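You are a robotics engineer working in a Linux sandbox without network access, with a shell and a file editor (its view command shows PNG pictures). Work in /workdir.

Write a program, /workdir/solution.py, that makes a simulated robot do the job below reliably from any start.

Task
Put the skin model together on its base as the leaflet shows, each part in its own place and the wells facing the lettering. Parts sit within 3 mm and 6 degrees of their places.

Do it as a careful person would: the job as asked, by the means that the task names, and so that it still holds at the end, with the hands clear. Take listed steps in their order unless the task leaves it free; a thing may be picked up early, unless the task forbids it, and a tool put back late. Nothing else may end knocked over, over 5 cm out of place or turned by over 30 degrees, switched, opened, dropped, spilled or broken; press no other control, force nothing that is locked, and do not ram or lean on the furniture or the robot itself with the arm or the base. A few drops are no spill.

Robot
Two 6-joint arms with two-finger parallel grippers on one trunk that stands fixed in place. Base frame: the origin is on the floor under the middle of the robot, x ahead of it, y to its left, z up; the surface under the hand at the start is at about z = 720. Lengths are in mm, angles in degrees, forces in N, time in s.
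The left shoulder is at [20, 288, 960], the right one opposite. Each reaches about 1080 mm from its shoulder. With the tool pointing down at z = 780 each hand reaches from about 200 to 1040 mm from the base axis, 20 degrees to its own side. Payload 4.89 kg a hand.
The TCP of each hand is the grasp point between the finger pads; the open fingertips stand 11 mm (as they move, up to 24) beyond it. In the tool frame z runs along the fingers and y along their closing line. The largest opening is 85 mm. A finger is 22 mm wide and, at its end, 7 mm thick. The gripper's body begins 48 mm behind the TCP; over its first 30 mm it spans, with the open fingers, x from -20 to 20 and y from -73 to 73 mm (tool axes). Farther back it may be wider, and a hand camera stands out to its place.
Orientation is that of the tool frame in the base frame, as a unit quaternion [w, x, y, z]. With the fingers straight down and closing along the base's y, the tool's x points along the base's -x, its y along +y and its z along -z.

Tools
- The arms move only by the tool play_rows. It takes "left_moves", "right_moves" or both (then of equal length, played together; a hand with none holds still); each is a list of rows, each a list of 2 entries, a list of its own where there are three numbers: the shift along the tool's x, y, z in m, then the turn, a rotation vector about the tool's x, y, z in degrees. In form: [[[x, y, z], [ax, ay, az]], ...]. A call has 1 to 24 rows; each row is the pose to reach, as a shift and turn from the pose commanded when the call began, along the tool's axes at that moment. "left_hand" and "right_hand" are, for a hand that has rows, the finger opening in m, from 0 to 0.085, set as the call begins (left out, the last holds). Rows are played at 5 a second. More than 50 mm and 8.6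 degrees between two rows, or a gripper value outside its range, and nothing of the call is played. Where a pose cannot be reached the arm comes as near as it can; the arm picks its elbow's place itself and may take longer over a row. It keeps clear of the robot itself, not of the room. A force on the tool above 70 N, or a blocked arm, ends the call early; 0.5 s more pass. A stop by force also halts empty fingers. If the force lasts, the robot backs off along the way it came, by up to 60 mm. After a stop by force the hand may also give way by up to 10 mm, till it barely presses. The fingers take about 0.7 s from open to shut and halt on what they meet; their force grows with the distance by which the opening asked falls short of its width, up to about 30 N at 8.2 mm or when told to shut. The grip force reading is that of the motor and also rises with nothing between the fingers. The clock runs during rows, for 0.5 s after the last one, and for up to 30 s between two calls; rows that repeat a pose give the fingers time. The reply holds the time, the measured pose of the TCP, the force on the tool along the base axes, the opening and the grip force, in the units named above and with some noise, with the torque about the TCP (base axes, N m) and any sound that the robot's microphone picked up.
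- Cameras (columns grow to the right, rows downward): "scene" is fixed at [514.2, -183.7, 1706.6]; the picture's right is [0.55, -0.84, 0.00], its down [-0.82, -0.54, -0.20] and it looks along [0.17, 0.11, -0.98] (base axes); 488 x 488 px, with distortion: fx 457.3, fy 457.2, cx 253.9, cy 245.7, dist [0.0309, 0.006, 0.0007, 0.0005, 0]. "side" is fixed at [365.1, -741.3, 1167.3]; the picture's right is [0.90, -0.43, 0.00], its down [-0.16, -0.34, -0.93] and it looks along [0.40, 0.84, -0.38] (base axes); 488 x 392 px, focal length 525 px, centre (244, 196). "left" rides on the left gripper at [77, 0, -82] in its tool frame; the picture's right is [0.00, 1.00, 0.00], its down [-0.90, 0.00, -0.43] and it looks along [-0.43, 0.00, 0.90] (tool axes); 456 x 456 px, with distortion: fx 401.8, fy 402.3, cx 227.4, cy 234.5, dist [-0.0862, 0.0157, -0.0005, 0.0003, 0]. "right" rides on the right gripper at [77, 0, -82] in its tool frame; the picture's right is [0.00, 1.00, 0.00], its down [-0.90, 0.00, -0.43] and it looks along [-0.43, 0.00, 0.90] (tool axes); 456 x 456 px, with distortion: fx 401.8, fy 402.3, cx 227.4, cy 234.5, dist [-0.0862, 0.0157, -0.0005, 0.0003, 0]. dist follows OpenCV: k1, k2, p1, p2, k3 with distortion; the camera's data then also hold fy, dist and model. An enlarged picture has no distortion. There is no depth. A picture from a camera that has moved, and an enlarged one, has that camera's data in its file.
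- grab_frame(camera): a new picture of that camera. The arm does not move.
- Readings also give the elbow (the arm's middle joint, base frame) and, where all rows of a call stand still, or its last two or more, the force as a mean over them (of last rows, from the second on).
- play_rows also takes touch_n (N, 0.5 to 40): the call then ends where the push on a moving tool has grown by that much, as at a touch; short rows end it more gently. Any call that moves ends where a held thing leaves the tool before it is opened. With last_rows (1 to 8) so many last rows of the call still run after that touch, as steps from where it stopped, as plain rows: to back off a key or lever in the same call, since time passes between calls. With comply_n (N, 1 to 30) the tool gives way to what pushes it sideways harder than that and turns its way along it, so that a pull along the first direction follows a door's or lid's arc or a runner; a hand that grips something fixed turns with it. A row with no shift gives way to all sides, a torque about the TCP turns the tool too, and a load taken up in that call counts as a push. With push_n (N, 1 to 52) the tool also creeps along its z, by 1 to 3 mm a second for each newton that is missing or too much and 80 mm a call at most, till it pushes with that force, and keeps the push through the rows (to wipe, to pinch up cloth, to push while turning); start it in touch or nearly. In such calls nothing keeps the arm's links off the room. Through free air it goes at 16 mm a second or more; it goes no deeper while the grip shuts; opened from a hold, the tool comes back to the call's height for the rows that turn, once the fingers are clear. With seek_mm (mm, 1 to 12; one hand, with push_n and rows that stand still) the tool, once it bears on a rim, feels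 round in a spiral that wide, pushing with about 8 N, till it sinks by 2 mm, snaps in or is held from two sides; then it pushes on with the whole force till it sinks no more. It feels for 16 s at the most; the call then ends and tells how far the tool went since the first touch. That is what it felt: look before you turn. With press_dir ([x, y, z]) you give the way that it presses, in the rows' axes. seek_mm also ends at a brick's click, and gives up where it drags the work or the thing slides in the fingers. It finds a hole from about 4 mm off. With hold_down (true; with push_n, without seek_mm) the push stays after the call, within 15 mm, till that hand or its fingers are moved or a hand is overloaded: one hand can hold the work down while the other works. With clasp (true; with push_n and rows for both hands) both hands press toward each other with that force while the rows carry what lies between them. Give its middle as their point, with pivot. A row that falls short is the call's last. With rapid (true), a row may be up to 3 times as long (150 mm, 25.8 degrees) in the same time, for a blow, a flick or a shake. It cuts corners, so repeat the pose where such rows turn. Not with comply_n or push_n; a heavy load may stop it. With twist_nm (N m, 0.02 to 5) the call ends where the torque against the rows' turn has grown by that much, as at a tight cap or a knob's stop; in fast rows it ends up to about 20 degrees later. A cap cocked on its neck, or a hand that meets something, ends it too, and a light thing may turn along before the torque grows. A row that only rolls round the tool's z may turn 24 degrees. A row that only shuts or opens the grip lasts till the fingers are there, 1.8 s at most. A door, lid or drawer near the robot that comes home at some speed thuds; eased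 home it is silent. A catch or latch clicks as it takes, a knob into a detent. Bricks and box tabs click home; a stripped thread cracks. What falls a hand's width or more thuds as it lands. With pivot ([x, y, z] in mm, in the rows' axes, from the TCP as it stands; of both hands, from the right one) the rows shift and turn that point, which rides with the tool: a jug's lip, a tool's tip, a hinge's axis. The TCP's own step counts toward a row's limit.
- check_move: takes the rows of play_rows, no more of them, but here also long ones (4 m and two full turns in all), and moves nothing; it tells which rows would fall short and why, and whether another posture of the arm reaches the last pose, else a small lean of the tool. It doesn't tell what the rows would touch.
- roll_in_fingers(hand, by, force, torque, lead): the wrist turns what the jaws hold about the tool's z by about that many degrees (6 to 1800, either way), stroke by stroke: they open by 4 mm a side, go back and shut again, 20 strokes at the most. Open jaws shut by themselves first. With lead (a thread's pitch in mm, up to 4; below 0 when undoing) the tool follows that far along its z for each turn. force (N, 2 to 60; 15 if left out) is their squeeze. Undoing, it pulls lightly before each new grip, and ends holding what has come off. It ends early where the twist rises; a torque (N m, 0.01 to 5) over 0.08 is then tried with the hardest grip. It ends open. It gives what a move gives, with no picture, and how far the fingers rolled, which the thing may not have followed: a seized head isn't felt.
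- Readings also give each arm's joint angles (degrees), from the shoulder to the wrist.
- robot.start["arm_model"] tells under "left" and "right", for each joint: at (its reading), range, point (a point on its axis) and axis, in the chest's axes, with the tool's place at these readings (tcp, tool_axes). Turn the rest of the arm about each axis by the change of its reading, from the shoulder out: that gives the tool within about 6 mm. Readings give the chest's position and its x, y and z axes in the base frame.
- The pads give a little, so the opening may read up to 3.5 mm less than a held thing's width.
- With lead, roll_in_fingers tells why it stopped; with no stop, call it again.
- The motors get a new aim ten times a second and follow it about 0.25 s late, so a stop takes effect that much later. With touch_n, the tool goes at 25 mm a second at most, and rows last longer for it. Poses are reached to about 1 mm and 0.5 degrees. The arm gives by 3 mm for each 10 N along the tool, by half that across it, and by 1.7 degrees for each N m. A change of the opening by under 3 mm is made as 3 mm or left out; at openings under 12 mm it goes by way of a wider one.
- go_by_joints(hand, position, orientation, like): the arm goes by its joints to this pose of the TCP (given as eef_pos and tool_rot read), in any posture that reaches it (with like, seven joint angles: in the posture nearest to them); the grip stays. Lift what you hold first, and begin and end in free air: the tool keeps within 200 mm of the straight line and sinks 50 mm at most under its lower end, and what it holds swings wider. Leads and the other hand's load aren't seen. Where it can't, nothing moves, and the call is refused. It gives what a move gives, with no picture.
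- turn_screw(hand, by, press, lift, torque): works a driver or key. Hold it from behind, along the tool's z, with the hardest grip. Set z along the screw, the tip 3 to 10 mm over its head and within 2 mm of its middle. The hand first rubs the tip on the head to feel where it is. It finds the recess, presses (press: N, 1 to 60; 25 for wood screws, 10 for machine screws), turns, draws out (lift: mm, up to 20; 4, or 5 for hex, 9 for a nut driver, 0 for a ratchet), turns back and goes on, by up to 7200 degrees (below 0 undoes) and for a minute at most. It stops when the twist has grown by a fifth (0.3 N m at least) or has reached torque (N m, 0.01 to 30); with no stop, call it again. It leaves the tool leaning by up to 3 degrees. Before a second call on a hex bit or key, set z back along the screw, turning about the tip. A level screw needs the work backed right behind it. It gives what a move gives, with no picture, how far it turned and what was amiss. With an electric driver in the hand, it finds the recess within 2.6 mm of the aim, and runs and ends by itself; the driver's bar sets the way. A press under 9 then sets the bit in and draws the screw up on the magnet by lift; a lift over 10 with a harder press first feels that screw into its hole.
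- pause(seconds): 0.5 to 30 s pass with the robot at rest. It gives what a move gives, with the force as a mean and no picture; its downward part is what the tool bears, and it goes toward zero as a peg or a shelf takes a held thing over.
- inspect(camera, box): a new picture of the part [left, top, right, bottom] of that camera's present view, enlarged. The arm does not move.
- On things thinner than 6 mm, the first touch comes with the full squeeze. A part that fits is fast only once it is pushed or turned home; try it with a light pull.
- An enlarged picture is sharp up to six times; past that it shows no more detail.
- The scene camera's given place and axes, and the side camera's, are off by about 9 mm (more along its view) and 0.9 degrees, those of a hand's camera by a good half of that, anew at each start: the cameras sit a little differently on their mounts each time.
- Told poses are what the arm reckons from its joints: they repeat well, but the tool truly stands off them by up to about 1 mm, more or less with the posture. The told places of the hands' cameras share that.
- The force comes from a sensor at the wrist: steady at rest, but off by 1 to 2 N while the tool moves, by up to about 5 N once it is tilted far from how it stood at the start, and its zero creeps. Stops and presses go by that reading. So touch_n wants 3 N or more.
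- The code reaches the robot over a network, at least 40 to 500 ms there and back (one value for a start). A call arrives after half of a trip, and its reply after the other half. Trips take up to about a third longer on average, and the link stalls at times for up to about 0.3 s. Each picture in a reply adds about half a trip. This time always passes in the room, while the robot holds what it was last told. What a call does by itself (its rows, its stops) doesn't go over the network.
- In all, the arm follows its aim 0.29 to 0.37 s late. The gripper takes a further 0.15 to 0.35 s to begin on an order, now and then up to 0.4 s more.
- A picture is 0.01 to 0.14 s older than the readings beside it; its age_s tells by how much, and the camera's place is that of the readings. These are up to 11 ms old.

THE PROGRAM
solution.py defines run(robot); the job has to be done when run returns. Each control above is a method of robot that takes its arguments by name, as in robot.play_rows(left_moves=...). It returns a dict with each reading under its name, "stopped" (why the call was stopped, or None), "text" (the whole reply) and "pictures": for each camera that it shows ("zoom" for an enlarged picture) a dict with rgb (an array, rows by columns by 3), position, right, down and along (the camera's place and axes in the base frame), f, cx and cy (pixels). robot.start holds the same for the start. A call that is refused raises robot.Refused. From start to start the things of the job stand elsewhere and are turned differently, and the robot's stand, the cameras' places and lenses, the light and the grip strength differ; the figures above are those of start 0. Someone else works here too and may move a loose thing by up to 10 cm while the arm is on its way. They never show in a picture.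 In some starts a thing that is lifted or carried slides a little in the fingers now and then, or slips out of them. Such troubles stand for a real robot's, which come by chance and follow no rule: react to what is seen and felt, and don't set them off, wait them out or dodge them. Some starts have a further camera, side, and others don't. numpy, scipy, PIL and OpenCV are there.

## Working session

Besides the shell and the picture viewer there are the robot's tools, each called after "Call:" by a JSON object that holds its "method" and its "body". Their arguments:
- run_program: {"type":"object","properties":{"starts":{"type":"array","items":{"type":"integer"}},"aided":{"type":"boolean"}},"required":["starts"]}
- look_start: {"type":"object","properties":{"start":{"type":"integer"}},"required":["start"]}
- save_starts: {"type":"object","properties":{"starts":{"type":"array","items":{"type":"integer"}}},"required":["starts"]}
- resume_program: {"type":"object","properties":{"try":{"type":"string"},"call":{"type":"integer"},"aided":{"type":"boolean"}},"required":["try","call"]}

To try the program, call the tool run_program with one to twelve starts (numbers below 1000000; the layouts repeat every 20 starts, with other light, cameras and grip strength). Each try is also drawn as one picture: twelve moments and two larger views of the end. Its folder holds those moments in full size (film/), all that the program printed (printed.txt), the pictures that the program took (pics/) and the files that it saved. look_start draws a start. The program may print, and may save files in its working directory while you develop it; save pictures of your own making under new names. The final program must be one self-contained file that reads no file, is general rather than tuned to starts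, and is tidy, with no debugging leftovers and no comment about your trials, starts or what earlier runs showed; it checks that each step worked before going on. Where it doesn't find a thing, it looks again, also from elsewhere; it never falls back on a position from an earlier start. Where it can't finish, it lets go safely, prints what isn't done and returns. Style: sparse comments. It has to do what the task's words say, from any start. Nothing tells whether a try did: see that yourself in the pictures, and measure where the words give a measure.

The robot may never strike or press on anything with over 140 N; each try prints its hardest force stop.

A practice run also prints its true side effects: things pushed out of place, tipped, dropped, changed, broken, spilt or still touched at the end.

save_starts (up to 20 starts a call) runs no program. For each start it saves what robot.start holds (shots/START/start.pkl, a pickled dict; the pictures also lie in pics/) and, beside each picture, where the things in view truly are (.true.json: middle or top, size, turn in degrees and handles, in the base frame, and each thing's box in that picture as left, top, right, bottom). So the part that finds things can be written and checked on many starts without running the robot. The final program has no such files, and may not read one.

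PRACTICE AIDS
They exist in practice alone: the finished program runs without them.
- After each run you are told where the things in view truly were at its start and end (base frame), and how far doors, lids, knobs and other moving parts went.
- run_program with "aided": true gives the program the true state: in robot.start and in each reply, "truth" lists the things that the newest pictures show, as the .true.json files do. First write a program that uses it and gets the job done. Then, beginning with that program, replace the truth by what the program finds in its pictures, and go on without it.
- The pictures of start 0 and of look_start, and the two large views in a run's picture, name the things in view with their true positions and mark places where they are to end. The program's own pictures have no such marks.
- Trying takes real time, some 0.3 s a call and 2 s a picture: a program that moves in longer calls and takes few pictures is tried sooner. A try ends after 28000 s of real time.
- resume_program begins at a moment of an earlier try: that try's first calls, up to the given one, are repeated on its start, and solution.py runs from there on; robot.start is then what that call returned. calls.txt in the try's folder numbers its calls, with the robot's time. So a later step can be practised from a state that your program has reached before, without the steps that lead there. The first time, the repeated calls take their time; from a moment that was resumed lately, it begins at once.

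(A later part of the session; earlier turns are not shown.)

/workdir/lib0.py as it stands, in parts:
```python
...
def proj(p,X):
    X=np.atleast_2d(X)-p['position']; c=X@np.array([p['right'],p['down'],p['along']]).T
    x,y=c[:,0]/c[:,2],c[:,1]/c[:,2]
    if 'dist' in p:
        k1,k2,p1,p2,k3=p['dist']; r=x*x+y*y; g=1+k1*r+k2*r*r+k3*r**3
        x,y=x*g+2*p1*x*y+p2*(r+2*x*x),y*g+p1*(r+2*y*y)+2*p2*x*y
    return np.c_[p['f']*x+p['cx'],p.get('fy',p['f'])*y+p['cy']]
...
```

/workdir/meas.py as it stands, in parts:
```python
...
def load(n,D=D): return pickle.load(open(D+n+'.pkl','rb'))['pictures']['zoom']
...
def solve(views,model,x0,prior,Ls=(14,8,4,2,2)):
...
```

View /workdir/v/a.png

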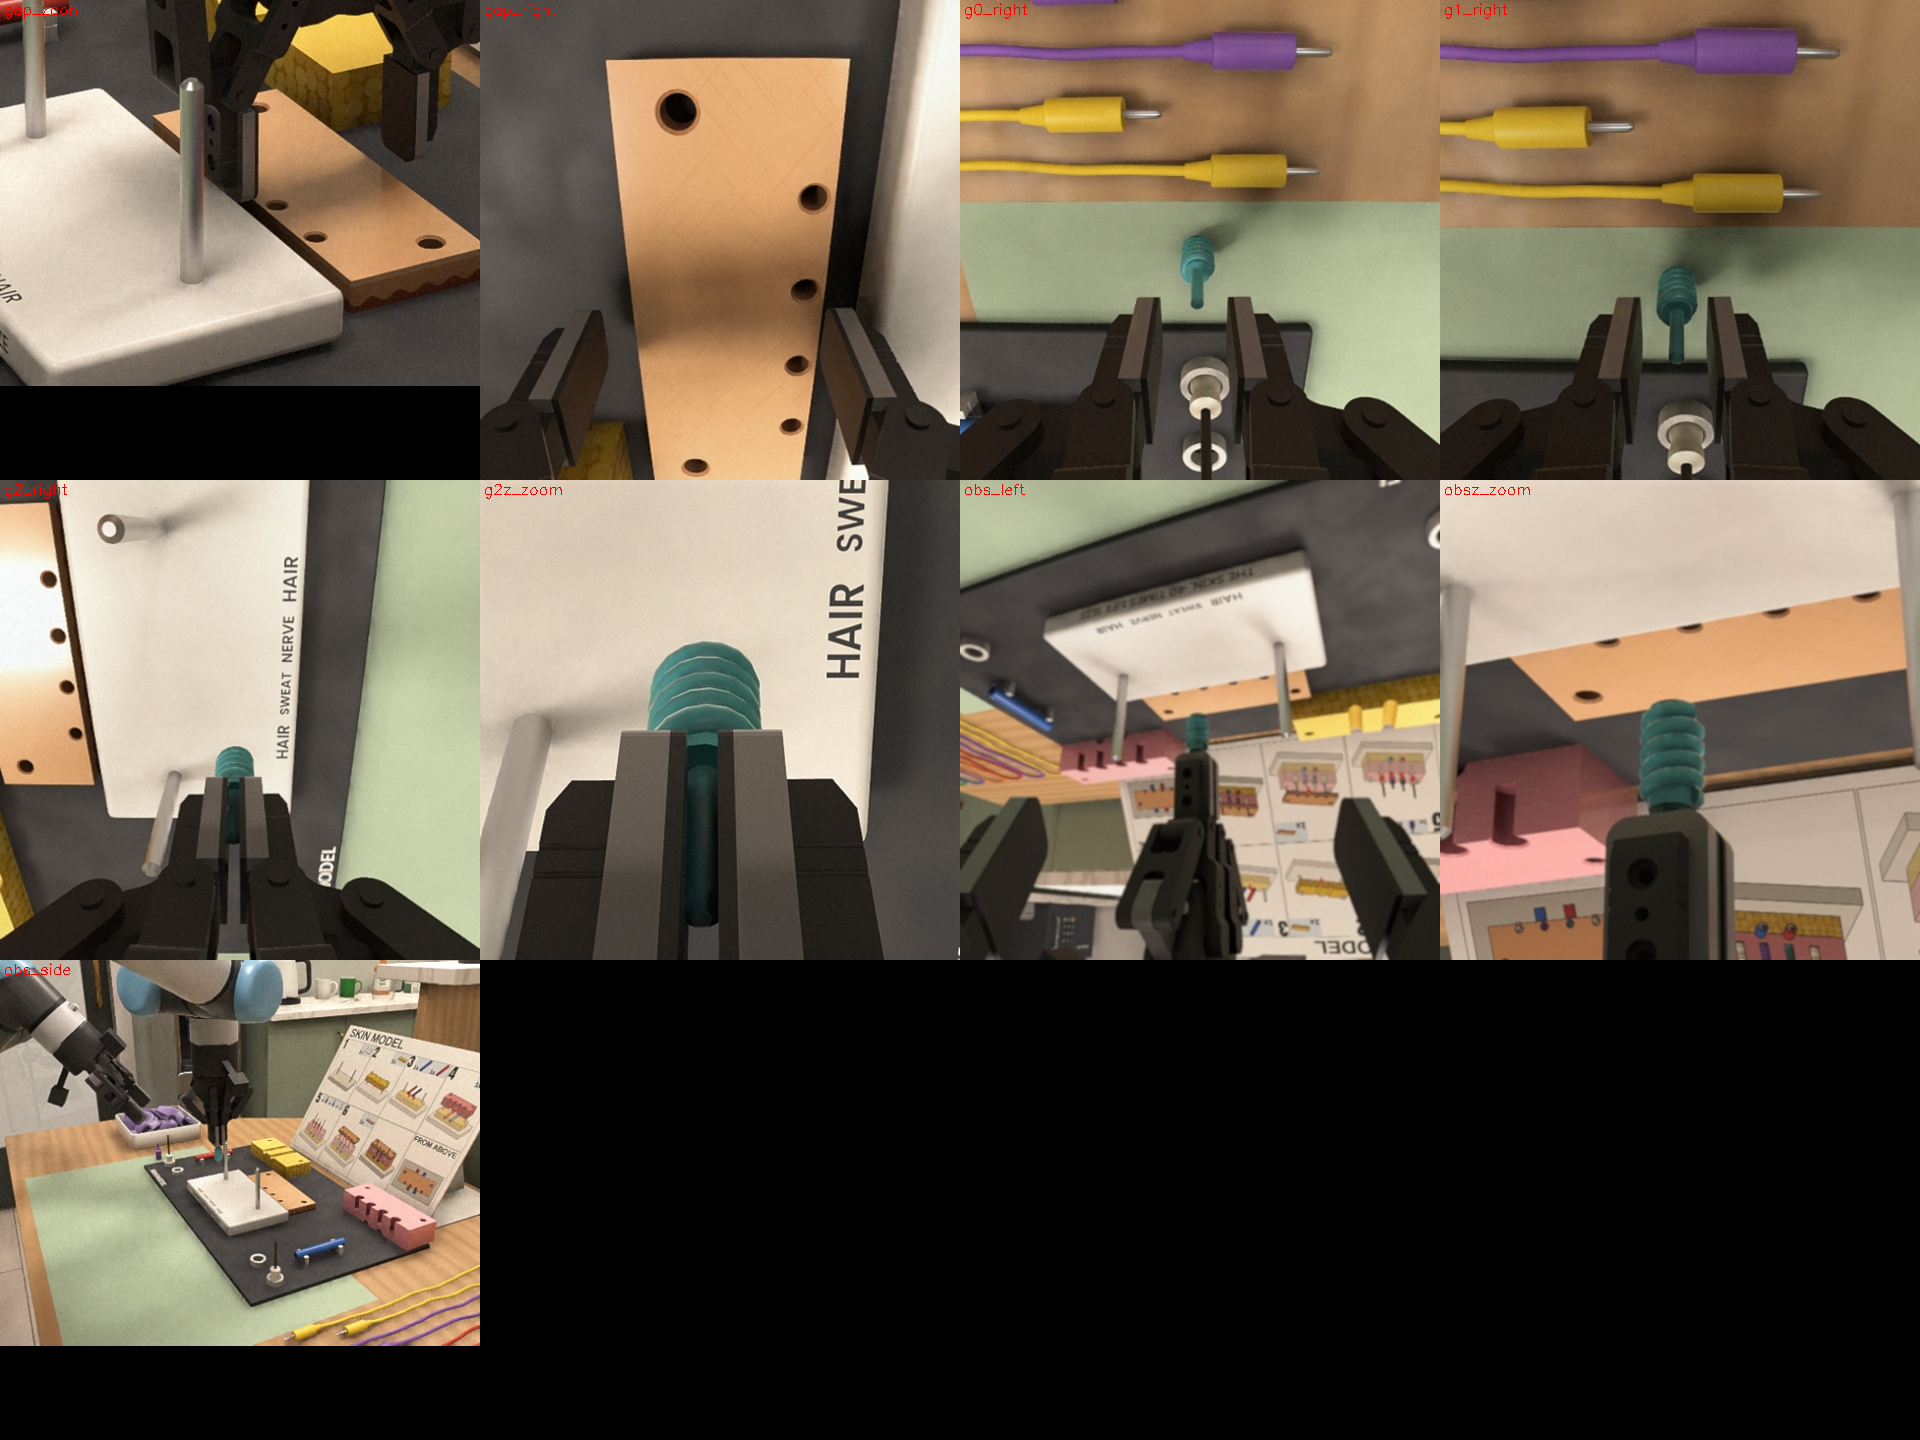

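```bash
mkdir -p /workdir/src; cd /workdir/src; cat > a_geom.py <<'E'
"""Put the skin model together on its base.

Every thing is known by its shape and found by fitting that shape to camera pictures.
Lengths are in mm, angles in degrees; a pose is a 4 x 4 matrix in the base frame.
"""
from collections import namedtuple
from itertools import permutations, product

import cv2
import numpy as np
from scipy.spatial.transform import Rotation

X, Y, Z = np.eye(3)
NONE = np.zeros(3)
TABLE = 720.0
BOARD_HEIGHT, BASE_HEIGHT, POST_TOP = 8.0, 22.0, 96.0
POSTS = ((12, 64), (12, -64))
WELLS = ((-22.5, 42), (-22.5, 14), (-22.5, -14), (-22.5, -42))
WELL_DEPTH = 24.0
GROOVES = (16, -16)
STEM = 4.3
OPEN = 85.0

# Hue, its tolerance and the least saturation.
HUES = {
    "red": (2, 13, 0.45), "blue": (215, 20, 0.4), "teal": (177, 20, 0.33), "purple": (278, 26, 0.27),
    "yellow": (51, 12, 0.35), "pink": (358, 17, 0.12), "tan": (29, 9, 0.25),
}


class Setback(Exception):
    """A step did not work; the part has to be looked for and tried again."""


# Geometry

def frame(at=NONE, turn=NONE):
    at, turn = np.broadcast_arrays(np.asarray(at, float), np.asarray(turn, float))
    pose = np.zeros(at.shape[:-1] + (4, 4))
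    pose[..., :3, :3] = Rotation.from_rotvec(np.radians(turn)).as_matrix()
    pose[..., :3, 3] = at
    pose[..., 3, 3] = 1
    return pose


def from_axes(at, x, y, z):
    return frame(at, turn_of(np.column_stack([x, y, z])))


def turn_of(pose):
    return Rotation.from_matrix(pose[..., :3, :3]).as_rotvec(degrees=True)


def inv(pose):
    return np.linalg.inv(pose)


def norm(v):
    return np.linalg.norm(v, axis=-1)


def unit(v):
    return v / np.maximum(norm(v), 1e-9)[..., None]


def angle(a, b):
    return np.degrees(np.arccos(np.clip(np.sum(a * b, axis=-1), -1, 1)))


def ramp(value, low, high):
    return np.clip((value - low) / (high - low), 0, 1)


def carry(pose, points):
    return np.asarray(points) @ pose[:3, :3].T + pose[:3, 3]


def raised(pose, height):
    return frame(height * Z) @ pose


DOWN = frame(turn=180 * Y)


def attitude(tool):
    """Split a tool's orientation into its lean from straight down and its yaw."""
    lean = unit(np.cross(-Z, tool[..., :3, 2])) * angle(-Z, tool[..., :3, 2])[..., None]
    level = frame(turn=-lean) @ tool
    return lean, np.degrees(np.arctan2(-level[..., 0, 1], level[..., 1, 1]))


def blend(a, b, shares):
    """Tool poses between two; the yaw never passes through the wrist's dead side."""
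    (lean_a, yaw_a), (lean_b, yaw_b) = attitude(a), attitude(b)
    s = np.asarray(shares)[:, None]
    leaned = frame(a[:3, 3] + s * (b[:3, 3] - a[:3, 3]), lean_a + s * (lean_b - lean_a))
    return leaned @ frame(turn=(yaw_a + s * (yaw_b - yaw_a)) * Z) @ DOWN


def boxes(pose, blocks):
    """Blocks (x0, x1, y0, y1, z0, z1) at a pose, each as rows: three axes, centre, half size."""
    limits = np.reshape(blocks, (-1, 3, 2))
    out = np.empty((len(limits), 5, 3))
    out[:, :3] = pose[:3, :3].T
    out[:, 3] = carry(pose, limits.mean(axis=2))
    out[:, 4] = np.ptp(limits, axis=2) / 2
    return out


def corners(solid):
    signs = np.array(list(product((-1, 1), repeat=3)))
    return solid[:, None, 3] + (signs * solid[:, None, 4]) @ solid[:, :3]


def gaps(first, second):
    """Separation of each box of the first set from each of the second; negative where they overlap."""
    a, b = np.broadcast_arrays(first[:, None], second[None])
    crossed = np.cross(a[:, :, :3, None], b[:, :, None, :3]).reshape(*a.shape[:2], 9, 3)
    crossed = np.where(norm(crossed)[..., None] > 1e-3, unit(crossed), Z)
    axes = np.concatenate([a[:, :, :3], b[:, :, :3], crossed], axis=2)
    gap = np.abs(axes @ (a[:, :, 3] - b[:, :, 3])[..., None])
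    for box in (a, b):
        gap -= np.abs(axes @ box[:, :, :3].swapaxes(2, 3)) @ box[:, :, 4, :, None]
    return gap.max(axis=(2, 3))


def first_hit(eye, points, solid, shrink=0.0):
    """The share of the way from the eye to each point at which a box is met, or infinity."""
    start = np.einsum("bij,bj->bi", solid[:, :3], eye - solid[:, 3])
    way = np.einsum("bij,nj->nbi", solid[:, :3], points - eye) + 1e-9
    half = solid[:, 4] - shrink
    one, two = (-half - start) / way, (half - start) / way
    enter, leave = np.minimum(one, two).max(axis=2), np.maximum(one, two).min(axis=2)
    return np.where((enter < leave) & (enter > 0), enter, np.inf).min(axis=1, initial=np.inf)


def finger_length(width):
    return np.sqrt(57 ** 2 - ((width - 12) / 2) ** 2) - 32.7


def finger_blocks(width):
    tip, face = finger_length(width), width / 2
    finger = ((11, 0, 7.5, 0, 38), (7.5, 7.5, 13.5, 6, 38), (15, 0, 31, 38, 58))
    return [(-half, half, side * (face + inner), side * (face + outer), tip - far, tip - near)
            for half, inner, outer, near, far in finger for side in (1, -1)]


def palm_blocks(width):
    tip, span = finger_length(width), min(width / 2 + 44, 74)
    return [(-20, 20, -span, span, tip - 75, tip - 58), (-20, 20, -74, 74, -100, tip - 75),
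            (-58, 42, -42, 42, -170, -82), (62, 108, -16, 16, -125, -78)]


def hand_blocks(width):
    return finger_blocks(width) + palm_blocks(width)


E
cat > b_shapes.py <<'E'
# Shapes

Grip = namedtuple("Grip", "pose span opening cost")


class Shape:
    """What a thing looks like, the room it takes and the ways to hold it.

    A mark is a row: point, tangent, two normals that both have to face the eye, the radius by
    which a round outline stands off the point, and a weight. Edges are marks; so is paint,
    where a negative weight means that the colour must be absent.
    """

    def __init__(self, kind, size, spacing):
        self.kind, self.size, self.spacing = kind, np.array(size, float), spacing
        self.middle = self.size[2] / 2 * Z
        self.radius = norm(self.size) / 2
        self.blocks = [(-size[0] / 2, size[0] / 2, -size[1] / 2, size[1] / 2, 0, size[2])]
        self.edges = np.empty((0, 14))
        self.paint = {}
        self.anchors = []
        self.grips = []
        self.axis = None

    @staticmethod
    def marks(points, tangent, face=NONE, other=NONE, bulge=0.0, weight=1.0):
        rows = np.empty((len(points), 14))
        rows[:, 0:3], rows[:, 3:6], rows[:, 6:9], rows[:, 9:12] = points, tangent, face, other
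        rows[:, 12], rows[:, 13] = bulge, weight
        return rows

    def along(self, a, b, **looks):
        a, b = np.array(a, float), np.array(b, float)
        count = max(2, round(norm(b - a) / self.spacing))
        return self.marks(a + np.outer((np.arange(count) + 0.5) / count, b - a), unit(b - a), **looks)

    def line(self, a, b, **looks):
        self.edges = np.vstack([self.edges, self.along(a, b, **looks)])

    def tube(self, a, b, radius, **looks):
        for side in (1, -1):
            self.line(a, b, bulge=side * radius, **looks)

    def ring(self, centre, radius, face, rim=False, weight=1.0):
        turns = np.linspace(0, 2 * np.pi, 16, endpoint=False)
        out = np.outer(np.cos(turns), X) + np.outer(np.sin(turns), np.cross(face, X))
        for sides in ((face, NONE), (-face, out))[:1 + rim]:
            rows = self.marks(np.array(centre) + radius * out, np.cross(face, out), *sides, weight=weight)
            self.edges = np.vstack([self.edges, rows])

    def outline(self, rounding=0.0, side_weight=1.0):
        half = self.size / 2 - rounding
        for a, b in permutations((X, Y, Z, -X, -Y, -Z), 2):
            if a @ b == 0:
                centre, way = self.middle + (a + b) * half, np.cross(a, b) * half
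                self.line(centre - way, centre + way, face=a, other=-b if rounding else NONE,
                          bulge=rounding, weight=1 if a[2] else side_weight)

    def notch(self, centre, half):
        self.edges = self.edges[np.any(np.abs(self.edges[:, :3] - centre) > half, axis=1)]

    def stripe(self, colour, a, b, **looks):
        self.paint[colour] = np.vstack([self.paint.get(colour, self.edges[:0]), self.along(a, b, **looks)])

    def tube_paint(self, colour, a, b, radius):
        for side in (1, -1):
            self.stripe(colour, a, b, bulge=side * radius * 0.5)
            self.stripe(colour, a, b, bulge=side * (radius + 3), weight=-0.5)

    def grip(self, tip, closing, pointing, span, play, cost):
        for y in (closing, -closing):
            pose = from_axes(tip - finger_length(span) * pointing, np.cross(y, pointing), y, pointing)
            self.grips.append(Grip(pose, span, span + play, cost))

    def bar_grips(self, closing, face, depths, plays):
        half = abs(self.size @ face) / 2
        for depth, play, shift, lean in product(depths, plays, (0, 28, -28), range(-50, 51, 10)):
            sin, cos = np.sin(np.radians(lean)), np.cos(np.radians(lean))
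            tip = self.middle + shift * Y + (half - depth + 11 * abs(sin)) * face
            cost = 2.5 * (depth < depths[0]) + 0.3 * (play < plays[0]) + 2 * (shift != 0)
            self.grip(tip, closing, sin * Y - cos * face, self.size @ closing, play, cost)

    def equals(self, pose):
        """All poses in which the thing looks and fits the same."""
        if self.axis is None:
            return pose[None]
        level = np.cross(pose[2, :3], self.axis)
        spin = np.degrees(np.arctan2(level @ np.cross(self.axis, X), level @ X))
        if norm(level) < 0.1:
            spin = -np.degrees(np.arctan2(pose[1, 0], pose[0, 0]))
        spins = frame(turn=np.outer(spin + np.arange(0, 360, 15), self.axis))
        if self.kind == "vessel":
            spins = np.concatenate([spins, spins @ frame(turn=180 * Z)])
        return pose @ frame(self.middle) @ spins @ frame(-self.middle)

    def rests(self):
        """The ways it can lie on a level surface, with its middle above the origin."""
        turns = {"layer": (NONE, 180 * Y, 90 * Y, -90 * Y), "peg": (NONE, 90 * X)}.get(self.kind, (NONE,))
        turned = [frame(turn=turn) @ frame(-self.middle) for turn in turns]
        return [raised(pose, abs(pose[2, :3] @ self.size) / 2) for pose in turned]


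def board_shape():
    shape = Shape("fixture", (310, 500, BOARD_HEIGHT), 12)
    shape.outline(rounding=1.5)
    shape.blocks += [(-116, -94, y - 11, y + 11, 8, 17) for y in (-225, -175, 175, 225)]
    shape.blocks += [(x - 4, x + 4, y - 12, y + 12, 8, 22) for x in (-45, 15) for y in (-200, 200)]
    for y in (-240, -115, 115, 240):
        shape.stripe("dark", (-145, y, 8), (30, y, 8))
    return shape


def base_shape():
    shape = Shape("fixture", (110, 190, BASE_HEIGHT), 4)
    shape.outline(rounding=3.8, side_weight=0.3)
    for x, y in POSTS:
        shape.tube((x, y, BASE_HEIGHT + 4), (x, y, POST_TOP - 3), 4)
        shape.ring((x, y, POST_TOP), 2.1, Z, weight=0.5)
        shape.blocks.append((x - 4, x + 4, y - 4, y + 4, BASE_HEIGHT, POST_TOP))
    for x in (-32, 45):
        shape.stripe("pale", (x, -88, BASE_HEIGHT), (x, 88, BASE_HEIGHT))
    for a, b in (((-70, -95), (-70, 95)), ((-55, 110), (55, 110)), ((-55, -110), (55, -110))):
        shape.stripe("dark", (*a, 0), (*b, 0))
    return shape


def layer_shape(height, colour):
    shape = Shape("layer", (56, 152, height), 4)
    shape.outline(side_weight=0.3)
    for face, level in ((Z, height), (-Z, 0)):
        for x, y in POSTS:
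            shape.ring((x, y, level - 0.7 * face[2]), 4.5, face)
        for x in (-8, 22):
            shape.stripe(colour, (x, -72, level), (x, 72, level), face=face)
        shape.bar_grips(X, face, (min(height - 2.5, 20), 8), (12, 7))
    for face in (X, -X):
        shape.stripe(colour, shape.middle + 28 * face - 72 * Y, shape.middle + 28 * face + 72 * Y,
                     face=face, weight=0.3)
        shape.bar_grips(Z, face, (28, 14), (14, 7))
    shape.anchors = [("hole", 4.5, [(x, y, z) for x, y in POSTS for z in (height, 0)]),
                     (colour, height / 2, [(0, y, height / 2) for y in range(-60, 61, 15)])]
    return shape


def fat_shape():
    shape = layer_shape(26, "yellow")
    for y in GROOVES:
        shape.notch((0, y, 26), (30, 7, 1))
        for side in (-6.3, 6.3):
            shape.line((-28, y + side, 26), (28, y + side, 26), face=Z)
    return shape


def dermis_shape():
    shape = layer_shape(36, "pink")
    for y in GROOVES:
        shape.notch((0, y, 0), (30, 7, 1))
        for side in (-6.3, 6.3):
            shape.line((-28, y + side, 0), (28, y + side, 0), face=-Z)
    for x, y in WELLS:
        shape.ring((x, y, 35.2), 7.5, Z, weight=1.3)
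        shape.notch((-30, y, 36), (2.5, 7, 1))
        for side in (-4.9, 4.9):
            shape.line((-28, y + side, 14), (-28, y + side, 34), face=-X, weight=0.4)
    return shape


def epidermis_shape():
    shape = layer_shape(13, "tan")
    for x, y in WELLS:
        shape.ring((x, y, 12.4), 3.5, Z)
        shape.ring((x, y, 0.6), 3.5, -Z)
    return shape


def vessel_shape(colour):
    shape = Shape("vessel", (12, 84, 12), 3)
    shape.axis = Y
    shape.tube((0, -41, 6), (0, 41, 6), 6)
    shape.tube_paint(colour, (0, -40, 6), (0, 40, 6), 6)
    for end in (1, -1):
        shape.ring((0, 41.6 * end, 6), 5.8, end * Y, rim=True, weight=1.5)
        shape.stripe(colour, (0, 50 * end, 6), (0, 59 * end, 6), weight=-2)
    shape.anchors = [(colour, 6, [(0, y, 6) for y in range(-36, 37, 8)])]
    shape.bar_grips(X, Z, (10.5,), (8,))
    return shape


def peg_shape(height, colour, stem_colour, profile, collar):
    shape = Shape("peg", (14, 14, height), 1.5)
    shape.axis = Z
    shape.blocks = [(-7, 7, -7, 7, 0, 21.5), (-2.2, 2.2, -2.2, 2.2, 21.5, height)]
    for z in np.arange(profile[0][0], profile[0][-1], 3):
        shape.tube(z * Z, (z + 3) * Z, np.interp(z + 1.5, *profile))
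    shape.tube(24 * Z, (height - 2) * Z, STEM / 2)
    shape.ring(1.2 * Z, profile[1][0], -Z, rim=True)
    shape.ring(21.4 * Z, collar, Z, rim=True, weight=0.6)
    shape.ring((height - 1.3) * Z, 1.9, Z, rim=True, weight=0.3)
    shape.tube_paint(colour, 3 * Z, 20 * Z, 7)
    shape.stripe(stem_colour, 25 * Z, (height - 2) * Z)
    shape.stripe(stem_colour, (height + 6) * Z, (height + 15) * Z, weight=-1)
    shape.anchors = [(colour, 7, [(0, 0, z) for z in (8, 12, 16, 20)])]
    if stem_colour != colour:
        shape.anchors.append(("hole", 2.5, [(0, 0, z) for z in range(26, height, 8)]))
    for lean in (0, 15, 40, 50, 70, 90):
        sin, cos = np.sin(np.radians(lean)), np.cos(np.radians(lean))
        beyond = 11 * cos if lean < 35 else 5.5
        start = max(25.5 if lean < 35 else 24, height - 32)
        corner = beyond * Y + (start + min((beyond + 7) * sin / max(cos, 0.01), 22 * sin)) * Z
        shape.grip(corner - 11 * (cos * Y + sin * Z), X, sin * Y - cos * Z, STEM, 11, lean / 200)
    return shape


class Thing:
    """A shape at a pose. A part also has a seat on a host, and heights at which it engages."""

    def __init__(self, name, shape, host=None, seat=None, stages=()):
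        self.name, self.shape = name, shape
        self.host, self.seat, self.stages = host, seat, stages
        self.pose = None
        self.done = False

    @property
    def middle(self):
        return carry(self.pose, self.shape.middle)

    @property
    def solid(self):
        return boxes(self.pose, self.shape.blocks)

    @property
    def goal(self):
        return self.host.pose @ self.seat

    def off(self, pose):
        """The shift and the angle between where it is and that pose."""
        shift = self.middle - carry(pose, self.shape.middle)
        if self.shape.axis is None:
            return shift, norm(turn_of(self.pose @ inv(pose)))
        turn = angle(self.pose[:3, :3] @ self.shape.axis, pose[:3, :3] @ self.shape.axis)
        return shift, min(turn, 180 - turn) if self.shape.kind == "vessel" else turn


def leaflet_parts(base):
    """The parts in the leaflet's order; the wells read HAIR SWEAT NERVE HAIR."""
    post = POST_TOP - BASE_HEIGHT
    fat = Thing("fat layer", fat_shape(), base, frame(BASE_HEIGHT * Z), (post,))
    dermis = Thing("dermis", dermis_shape(), base, frame((BASE_HEIGHT + 26) * Z), (post - 26,))
    epidermis = Thing("epidermis", epidermis_shape(), base, frame((BASE_HEIGHT + 62) * Z),
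                      (68 - WELL_DEPTH, post - 62))
    vessels = [Thing(name, vessel_shape(colour), fat, frame((0, y, 19.8), 90 * Z), (6,))
               for name, colour, y in zip(("artery", "vein"), ("red", "blue"), GROOVES)]
    hair = peg_shape(68, "pale", "dark", ((3, 6, 12, 18, 21), (6.8, 7, 5.8, 6.8, 7)), 7)
    gland = peg_shape(46, "teal", "teal", ((2, 17), (6.55, 6.55)), 5)
    nerve = peg_shape(40, "purple", "purple", ((2, 20), (6.6, 6.6)), 6.8)
    pegs = [Thing(name, shape, dermis, frame((*WELLS[well], 36 - WELL_DEPTH)), (WELL_DEPTH,))
            for name, shape, well in (("sweat gland", gland, 1), ("nerve ending", nerve, 2),
                                      ("left hair", hair, 0), ("right hair", hair, 3))]
    return [fat, *vessels, dermis, *pegs, epidermis]


E
cat > c_vision.py <<'E'
# Vision

class View:
    """A picture without distortion, and the pose of the camera that took it."""

    def __init__(self, picture):
        self.told = from_axes(picture["position"], picture["right"], picture["down"], picture["along"])
        self.pose = self.told
        self.f = picture["f"]
        self.centre = np.array([picture["cx"], picture["cy"]]) - 0.5
        rgb = np.ascontiguousarray(picture["rgb"], dtype=np.uint8)
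        if picture.get("dist") is not None:
            lens = np.array([[self.f, 0, self.centre[0]], [0, self.f, self.centre[1]], [0, 0, 1]])
            rgb = cv2.undistort(rgb, lens, np.array(picture["dist"], float))
        self.rgb = rgb.astype(np.float32)
        self.size = np.array(rgb.shape[1::-1])
        self.clear = np.pad(np.ones(self.size[::-1] - 8, np.uint8), 4)
        self.cache = {}

    @property
    def eye(self):
        return self.pose[:3, 3]

    def pixels(self, local):
        return local[..., :2] / np.maximum(local[..., 2:], 5) * self.f + self.centre

    def project(self, points):
        return self.pixels(carry(inv(self.pose), points))

    def scale(self, point):
        return self.f / max(carry(inv(self.pose), point)[2], 30)

    def drop(self, pixels, height):
        """Where the rays through these pixels come down to a height."""
        rays = np.column_stack([(pixels - self.centre) / self.f, np.ones(len(pixels))]) @ self.pose[:3, :3].T
        return self.eye + rays * ((height - self.eye[2]) / np.minimum(rays[:, 2], -0.01))[:, None]

    def blind(self, solid):
        for box in corners(solid):
            local = carry(inv(self.pose), box)
            if local[:, 2].min() > 15:
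                cv2.fillConvexPoly(self.clear, cv2.convexHull(np.int32(self.pixels(local))), 0)

    def at(self, image, pixels):
        index = np.clip(np.rint(pixels), 0, self.size - 1).astype(int)
        return image[index[..., 1], index[..., 0]]

    def slopes(self, blur):
        smooth = cv2.GaussianBlur(self.rgb, (0, 0), blur) * (blur / 8)
        return cv2.Sobel(smooth, -1, 1, 0), cv2.Sobel(smooth, -1, 0, 1)

    def directions(self, blur):
        """Edge directions as doubled angles, of length near one on any clear edge."""
        level = max(0, round(2 * np.log2(blur)))
        if level not in self.cache:
            gx, gy = self.slopes(2 ** (level / 2))
            xx, yy, xy = (gx * gx).sum(2), (gy * gy).sum(2), (gx * gy).sum(2)
            strength = np.sqrt(xx + yy)
            self.cache[level] = np.dstack([xx - yy, 2 * xy]) / (strength * (strength + 7) + 1e-3)[..., None]
        return self.cache[level]

    def tint(self, colour):
        """How much each pixel looks like a colour, from 0 to 1."""
        if colour not in self.cache:
            hue, full, light = cv2.split(cv2.cvtColor(cv2.GaussianBlur(self.rgb, (0, 0), 0.8), cv2.COLOR_RGB2HSV))
            if colour == "pale":
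                like = ramp(light, 95, 150) * ramp(full, 0.42, 0.3)
            elif colour == "dark":
                like = ramp(light, 165, 90)
            elif colour == "hole":
                like = -np.log(light + 40)
            else:
                middle, slack, least = HUES[colour]
                away = np.abs((hue - middle + 180) % 360 - 180)
                like = ramp(away, 1.4 * slack, 0.7 * slack) * ramp(full, least - 0.07, least + 0.07)
            self.cache[colour] = like.astype(np.float32)
        return self.cache[colour]

    def spots(self, colour, radius):
        """Pixels where a blob of that colour stands out from all sides but one line, best first."""
        inner = cv2.GaussianBlur(self.tint(colour), (0, 0), max(0.7, 0.5 * radius))
        pairs = []
        for turn in np.radians((0, 45, 90, 135)):
            step = np.rint(1.9 * radius * np.array([np.sin(turn), np.cos(turn)])).astype(int)
            pairs.append(inner - np.maximum(np.roll(inner, step, (0, 1)), np.roll(inner, -step, (0, 1))))
        lift = np.mean(pairs, axis=0) * self.clear
        side = 2 * int(max(radius, 3)) + 1
        rows, columns = np.nonzero((lift > 0.1) & (lift == cv2.dilate(lift, np.ones((side, side)))))
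        return np.column_stack([columns, rows])[np.argsort(-lift[rows, columns])]

    def trace(self, marks, poses):
        """Marks of a thing at each pose: place before the camera, pixel, normal and weight."""
        moves = (inv(self.pose) @ poses).astype(np.float32)
        marks, turn = marks.astype(np.float32), moves[:, :3, :3].swapaxes(1, 2)
        local = marks[:, 0:3] @ turn + moves[:, None, :3, 3]
        ray = unit(local)
        across = np.cross(ray, marks[:, 3:6] @ turn)
        length = norm(across)
        local += marks[:, 12:13] * across / (length[..., None] + 1e-6)
        weight = marks[:, 13] * np.where(marks[:, 13] < 0, length > 0.6, length)
        for face in (marks[:, 6:9], marks[:, 9:12]):
            weight *= np.einsum("kni,kni->kn", face @ turn, ray) <= -0.04 * norm(face)
        pixels = self.pixels(local)
        return local, pixels, unit(across[..., :2]), weight * self.at(self.clear, pixels)

    def exposed(self, marks, pose, cover):
        """The marks that none of the covering boxes hides."""
        points = carry(self.pose, self.trace(marks, pose[None])[0][0])
        return marks[first_hit(self.eye, points, cover, shrink=0.8) > 1]

    def nearest_edges(self, pixels, normals, reach):
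        """The distance in pixels along each normal to the best edge within reach; NaN if none."""
        if "slopes" not in self.cache:
            gx, gy = self.slopes(1.2)
            self.cache["slopes"] = gx, gy, max(2.0, 3 * np.median(norm(gx)))
        gx, gy, grain = self.cache["slopes"]
        shares = np.linspace(-1.1, 1.1, 23)
        probe = (pixels[:, None] + (reach[:, None] * shares)[..., None] * normals[:, None]).astype(np.float32)
        dx, dy = (cv2.remap(g, probe, None, cv2.INTER_CUBIC) for g in (gx, gy))
        nx, ny = normals[:, None, :1], normals[:, None, 1:]
        steep, askew = norm(dx * nx + dy * ny), norm(dy * nx - dx * ny)
        before, here, after = steep[:, :-2], steep[:, 1:-1], steep[:, 2:]
        peak = (here > before) & (here >= after) & (here > grain) & (here > 1.3 * askew[:, 1:-1])
        best = np.arange(len(pixels)), np.argmax(peak * here * np.exp(-shares[1:-1] ** 2), axis=1)
        fine = (before - after)[best] / np.minimum(2 * (before - 2 * here + after)[best], -1e-6)
        return np.where(peak[best], (shares[1:-1][best[1]] + 0.1 * fine) * reach, np.nan)


Slack = namedtuple("Slack", "owners spread axes", defaults=[None])
Slack.__doc__ = "Things or views that may move together by about this much along and round these axes."


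def match(shape, poses, views, blur, cover=None):
    """How well edges and colours agree with each pose, tolerant by about blur mm."""
    totals = np.zeros((4, len(poses)))
    thin = max(1, len(shape.edges) // 200)
    for view in views:
        for colour, marks in (("edge", shape.edges), *shape.paint.items()):
            marks = marks[::thin] if cover is None else view.exposed(marks[::thin], poses[0], cover)
            _, pixels, normal, weight = view.trace(marks, poses)
            if colour == "edge":
                field = view.at(view.directions(blur * view.scale(poses[0, :3, 3])), pixels)
                nx, ny = normal[..., 0], normal[..., 1]
                agreement = field[..., 0] * (nx * nx - ny * ny) + field[..., 1] * 2 * nx * ny
                totals[:2] += (weight * agreement).sum(1), weight.sum(1)
            else:
                totals[2:] += (weight * view.at(view.tint(colour), pixels)).sum(1), weight.clip(0).sum(1)
    edges, paint = totals[0] / (totals[1] + 4), totals[2] / (totals[3] + 1)
    return edges + (0.25 if shape.kind == "layer" else 0.6) * paint


def misfit(thing, view, reach, cover):
    """Per visible edge mark: its place, the way in which it is measured, the miss in mm, its weight."""
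    marks = view.exposed(thing.shape.edges, thing.pose, cover)
    traced = [values[0] for values in view.trace(marks, thing.pose[None])]
    local, pixels, normal, weight = (values[traced[3] > 0] for values in traced)
    if not len(local):
        return local, local, weight, weight
    scale = view.f / local[:, 2]
    miss = view.nearest_edges(pixels, normal, np.maximum(reach * scale, 1.3)) / scale
    way = np.column_stack([normal, -np.sum(normal * local[:, :2], axis=1) / local[:, 2]])
    return carry(view.pose, local), way @ view.pose[:3, :3].T, miss, weight


def fit(things, views, slacks, reaches, cover_of):
    """Move what has slack till the things' edges lie on those in the pictures."""
    prior = 1 / np.concatenate([slack.spread for slack in slacks]) ** 2
    moved = np.zeros(len(prior))
    for reach in reaches:
        rows = []
        for thing, view in product(things, views):
            points, way, miss, weight = misfit(thing, view, reach, cover_of(thing))
            row = []
            for slack in slacks:
                axes = view.pose if slack.axes is None else slack.axes
                sign = (thing in slack.owners) - (view in slack.owners)
                lever = np.radians(np.cross(points - axes[:3, 3], way))
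                row += [sign * way @ axes[:3, :3], sign * lever @ axes[:3, :3]]
            rows.append(np.column_stack([*row, miss, weight])[np.isfinite(miss)])
        rows = np.vstack(rows)
        slope, miss, weight = rows[:, :-2], rows[:, -2], rows[:, -1]
        step = np.zeros(len(prior))
        for softness in (1, 0.5, 0.3, 0.25):
            trust = 4 * weight / (1 + ((miss - slope @ step) / (softness * reach)) ** 2) ** 1.5
            step = np.linalg.solve(slope.T * trust @ slope + np.diag(prior), slope.T @ (trust * miss) - prior * moved)
        moved += step
        for slack, change in zip(slacks, step.reshape(-1, 2, 3)):
            for owner in slack.owners:
                axes = owner.pose if slack.axes is None else slack.axes
                owner.pose = axes @ frame(*change) @ inv(axes) @ owner.pose


def likeness(thing, views, cover):
    """From 0 to 1: how much of the thing's edges and paint the pictures show where they should be."""
    found, expected, painted, area = 0, 3, 0, 0.5
    for view in views:
        _, _, miss, weight = misfit(thing, view, 0.9, cover)
        found, expected = found + weight[np.isfinite(miss)].sum(), expected + weight.sum()
        for colour, marks in thing.shape.paint.items():
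            _, pixels, _, weight = view.trace(view.exposed(marks, thing.pose, cover), thing.pose[None])
            painted += np.sum(weight * view.at(view.tint(colour), pixels))
            area += weight.clip(0).sum()
    share = 0.12 if thing.shape.kind == "layer" else 0.35
    return (1 - share) * found / expected + share * painted / area


def settle(thing, views, spread, cover_of, axes=None):
    """Search round a thing's pose, coarse to fine, and fit it there. Returns its likeness."""
    axes = frame(thing.middle) if axes is None else axes
    spread, cover = np.array(spread, float), cover_of(thing)
    dice = np.random.default_rng(0)
    guess, elite = thing.pose, np.zeros((1, 6))
    for share in (1, 0.5, 0.25, 0.12):
        trials = elite[dice.integers(len(elite), size=350)] + dice.normal(size=(350, 6)) * spread * share
        trials = np.vstack([elite, trials])
        poses = axes @ frame(trials[:, :3], trials[:, 3:]) @ inv(axes) @ guess
        blur = np.clip(0.4 * share * spread[:3].max(), 0.6, thing.shape.size.min() / 4)
        scores = match(thing.shape, poses, views, blur, cover) - 0.004 * np.sum((trials / spread) ** 2, axis=1)
        elite = trials[np.argsort(-scores)[:8]]
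    results = []
    for start in (guess, poses[np.argmax(scores)]):
        thing.pose = start
        fit([thing], views, [Slack([thing], spread, axes)], (2.5, 1.5, 1, 0.8), cover_of)
        results.append((likeness(thing, views, cover), thing.pose))
    score, thing.pose = results[int(results[1][0] > results[0][0] + 0.015)]
    return score


E
cat > d_arm.py <<'E'
# The arms

class Arm:
    """One arm: its readings, its reach and its moves."""

    def __init__(self, robot, side):
        self.robot, self.side = robot, side
        start = robot.start
        self.model = {key: np.array(value) for key, value in start["arm_model"][side].items()}
        self.chest = from_axes(start["chest position"], *start["chest axes"])
        self.shoulder = carry(self.chest, self.model["point"][0])
        self.outward = np.sign(self.shoulder[1])
        self.rest = frame((390, 480 * self.outward, TABLE + 190)) @ DOWN
        self.offset = np.eye(4)
        self.load = None
        self.in_hand = self.grip = None
        self.read(start)
        self.aim = self.tool

    def read(self, reply):
        w, x, y, z = reply[f"{self.side}_tool_rot"]
        turn = Rotation.from_quat([x, y, z, w]).as_rotvec(degrees=True)
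        self.tool = self.offset @ frame(reply[f"{self.side}_eef_pos"], turn)
        self.width = reply[f"{self.side}_width"]
        self.force = np.array(reply[f"{self.side}_wrist_force"])
        if self.load:
            self.load.pose = self.tool @ self.in_hand

    def correct(self, shift):
        self.offset, self.tool, self.aim = (frame(shift) @ pose for pose in (self.offset, self.tool, self.aim))

    def joints(self, tool):
        """The places of the joints with the tool at this pose, or None if it is out of easy reach."""
        model = self.model
        turns = np.zeros(len(model["at"]))
        home = from_axes(model["tcp"], *model["tool_axes"])
        for goal in blend(self.chest @ home, tool, [0.25, 0.5, 0.75] + [1] * 5):
            chain = [self.chest]
            for link in frame(model["point"], model["axis"] * turns[:, None]) @ frame(-model["point"]):
                chain.append(chain[-1] @ link)
            here, chain = chain[-1] @ home, np.array(chain[:-1])
            axes = np.einsum("kij,kj->ki", chain[:, :3, :3], model["axis"])
            points = np.einsum("kij,kj->ki", chain[:, :3, :3], model["point"]) + chain[:, :3, 3]
            slope = np.hstack([np.radians(np.cross(axes, here[:3, 3] - points)), 4 * axes])
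            error = np.concatenate([goal[:3, 3] - here[:3, 3], 4 * turn_of(goal @ inv(here))])
            step = np.linalg.solve(slope @ slope.T + 0.01 * np.eye(len(turns)), slope @ error)
            turns += step / max(1, np.abs(step).max() / 45)
            turns = np.clip(turns, model["range"][:, 0] + 14 - model["at"], model["range"][:, 1] - 8 - model["at"])
        return points if norm(error) < 1 else None

    def solid(self, tool):
        hand = boxes(tool, hand_blocks(self.width))
        return np.concatenate([hand, boxes(tool @ self.in_hand, self.load.shape.blocks)]) if self.load else hand

    def play(self, poses, width=None, touch=None):
        """Play poses as the rows of one call. Returns whether the last one was reached."""
        steps = inv(self.aim) @ np.array(poses)
        call = {f"{self.side}_moves": np.stack([steps[:, :3, 3] / 1000, turn_of(steps)], axis=1).tolist()}
        if width is not None:
            call[f"{self.side}_hand"] = float(min(width, OPEN)) / 1000
        if touch:
            call["touch_n"] = touch
        reply = self.robot.play_rows(**call)
        self.read(reply)
        there = not reply["stopped"] and norm(self.tool[:3, 3] - poses[-1][:3, 3]) < 4
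        self.aim = blend(poses[-1], self.tool, [0.35])[0] if there else self.tool
        if self.load and self.width < self.grip.span - min(5, 0.6 * self.grip.span):
            raise Setback(f"the {self.load.name} slipped out of the fingers")
        return there

    def move(self, *stops, step=45, width=None, touch=None):
        """Go through these poses in straight lines, and come to rest at the last."""
        rows = [self.aim]
        for stop in stops:
            (lean_a, yaw_a), (lean_b, yaw_b) = attitude(rows[-1]), attitude(stop)
            turn = abs(yaw_b - yaw_a) + norm(lean_b - lean_a)
            count = int(max(norm(stop[:3, 3] - rows[-1][:3, 3]) / step, turn / 8.3)) + 1
            rows.extend(blend(rows[-1], stop, np.arange(1, count + 1) / count))
        rows = rows[1:] + rows[-1:]
        return all(self.play(rows[i:i + 20], width, touch) for i in range(0, len(rows), 20))

    def fingers(self, width):
        self.play([self.aim] * 3, width)


E
```

```text
(no output)
```

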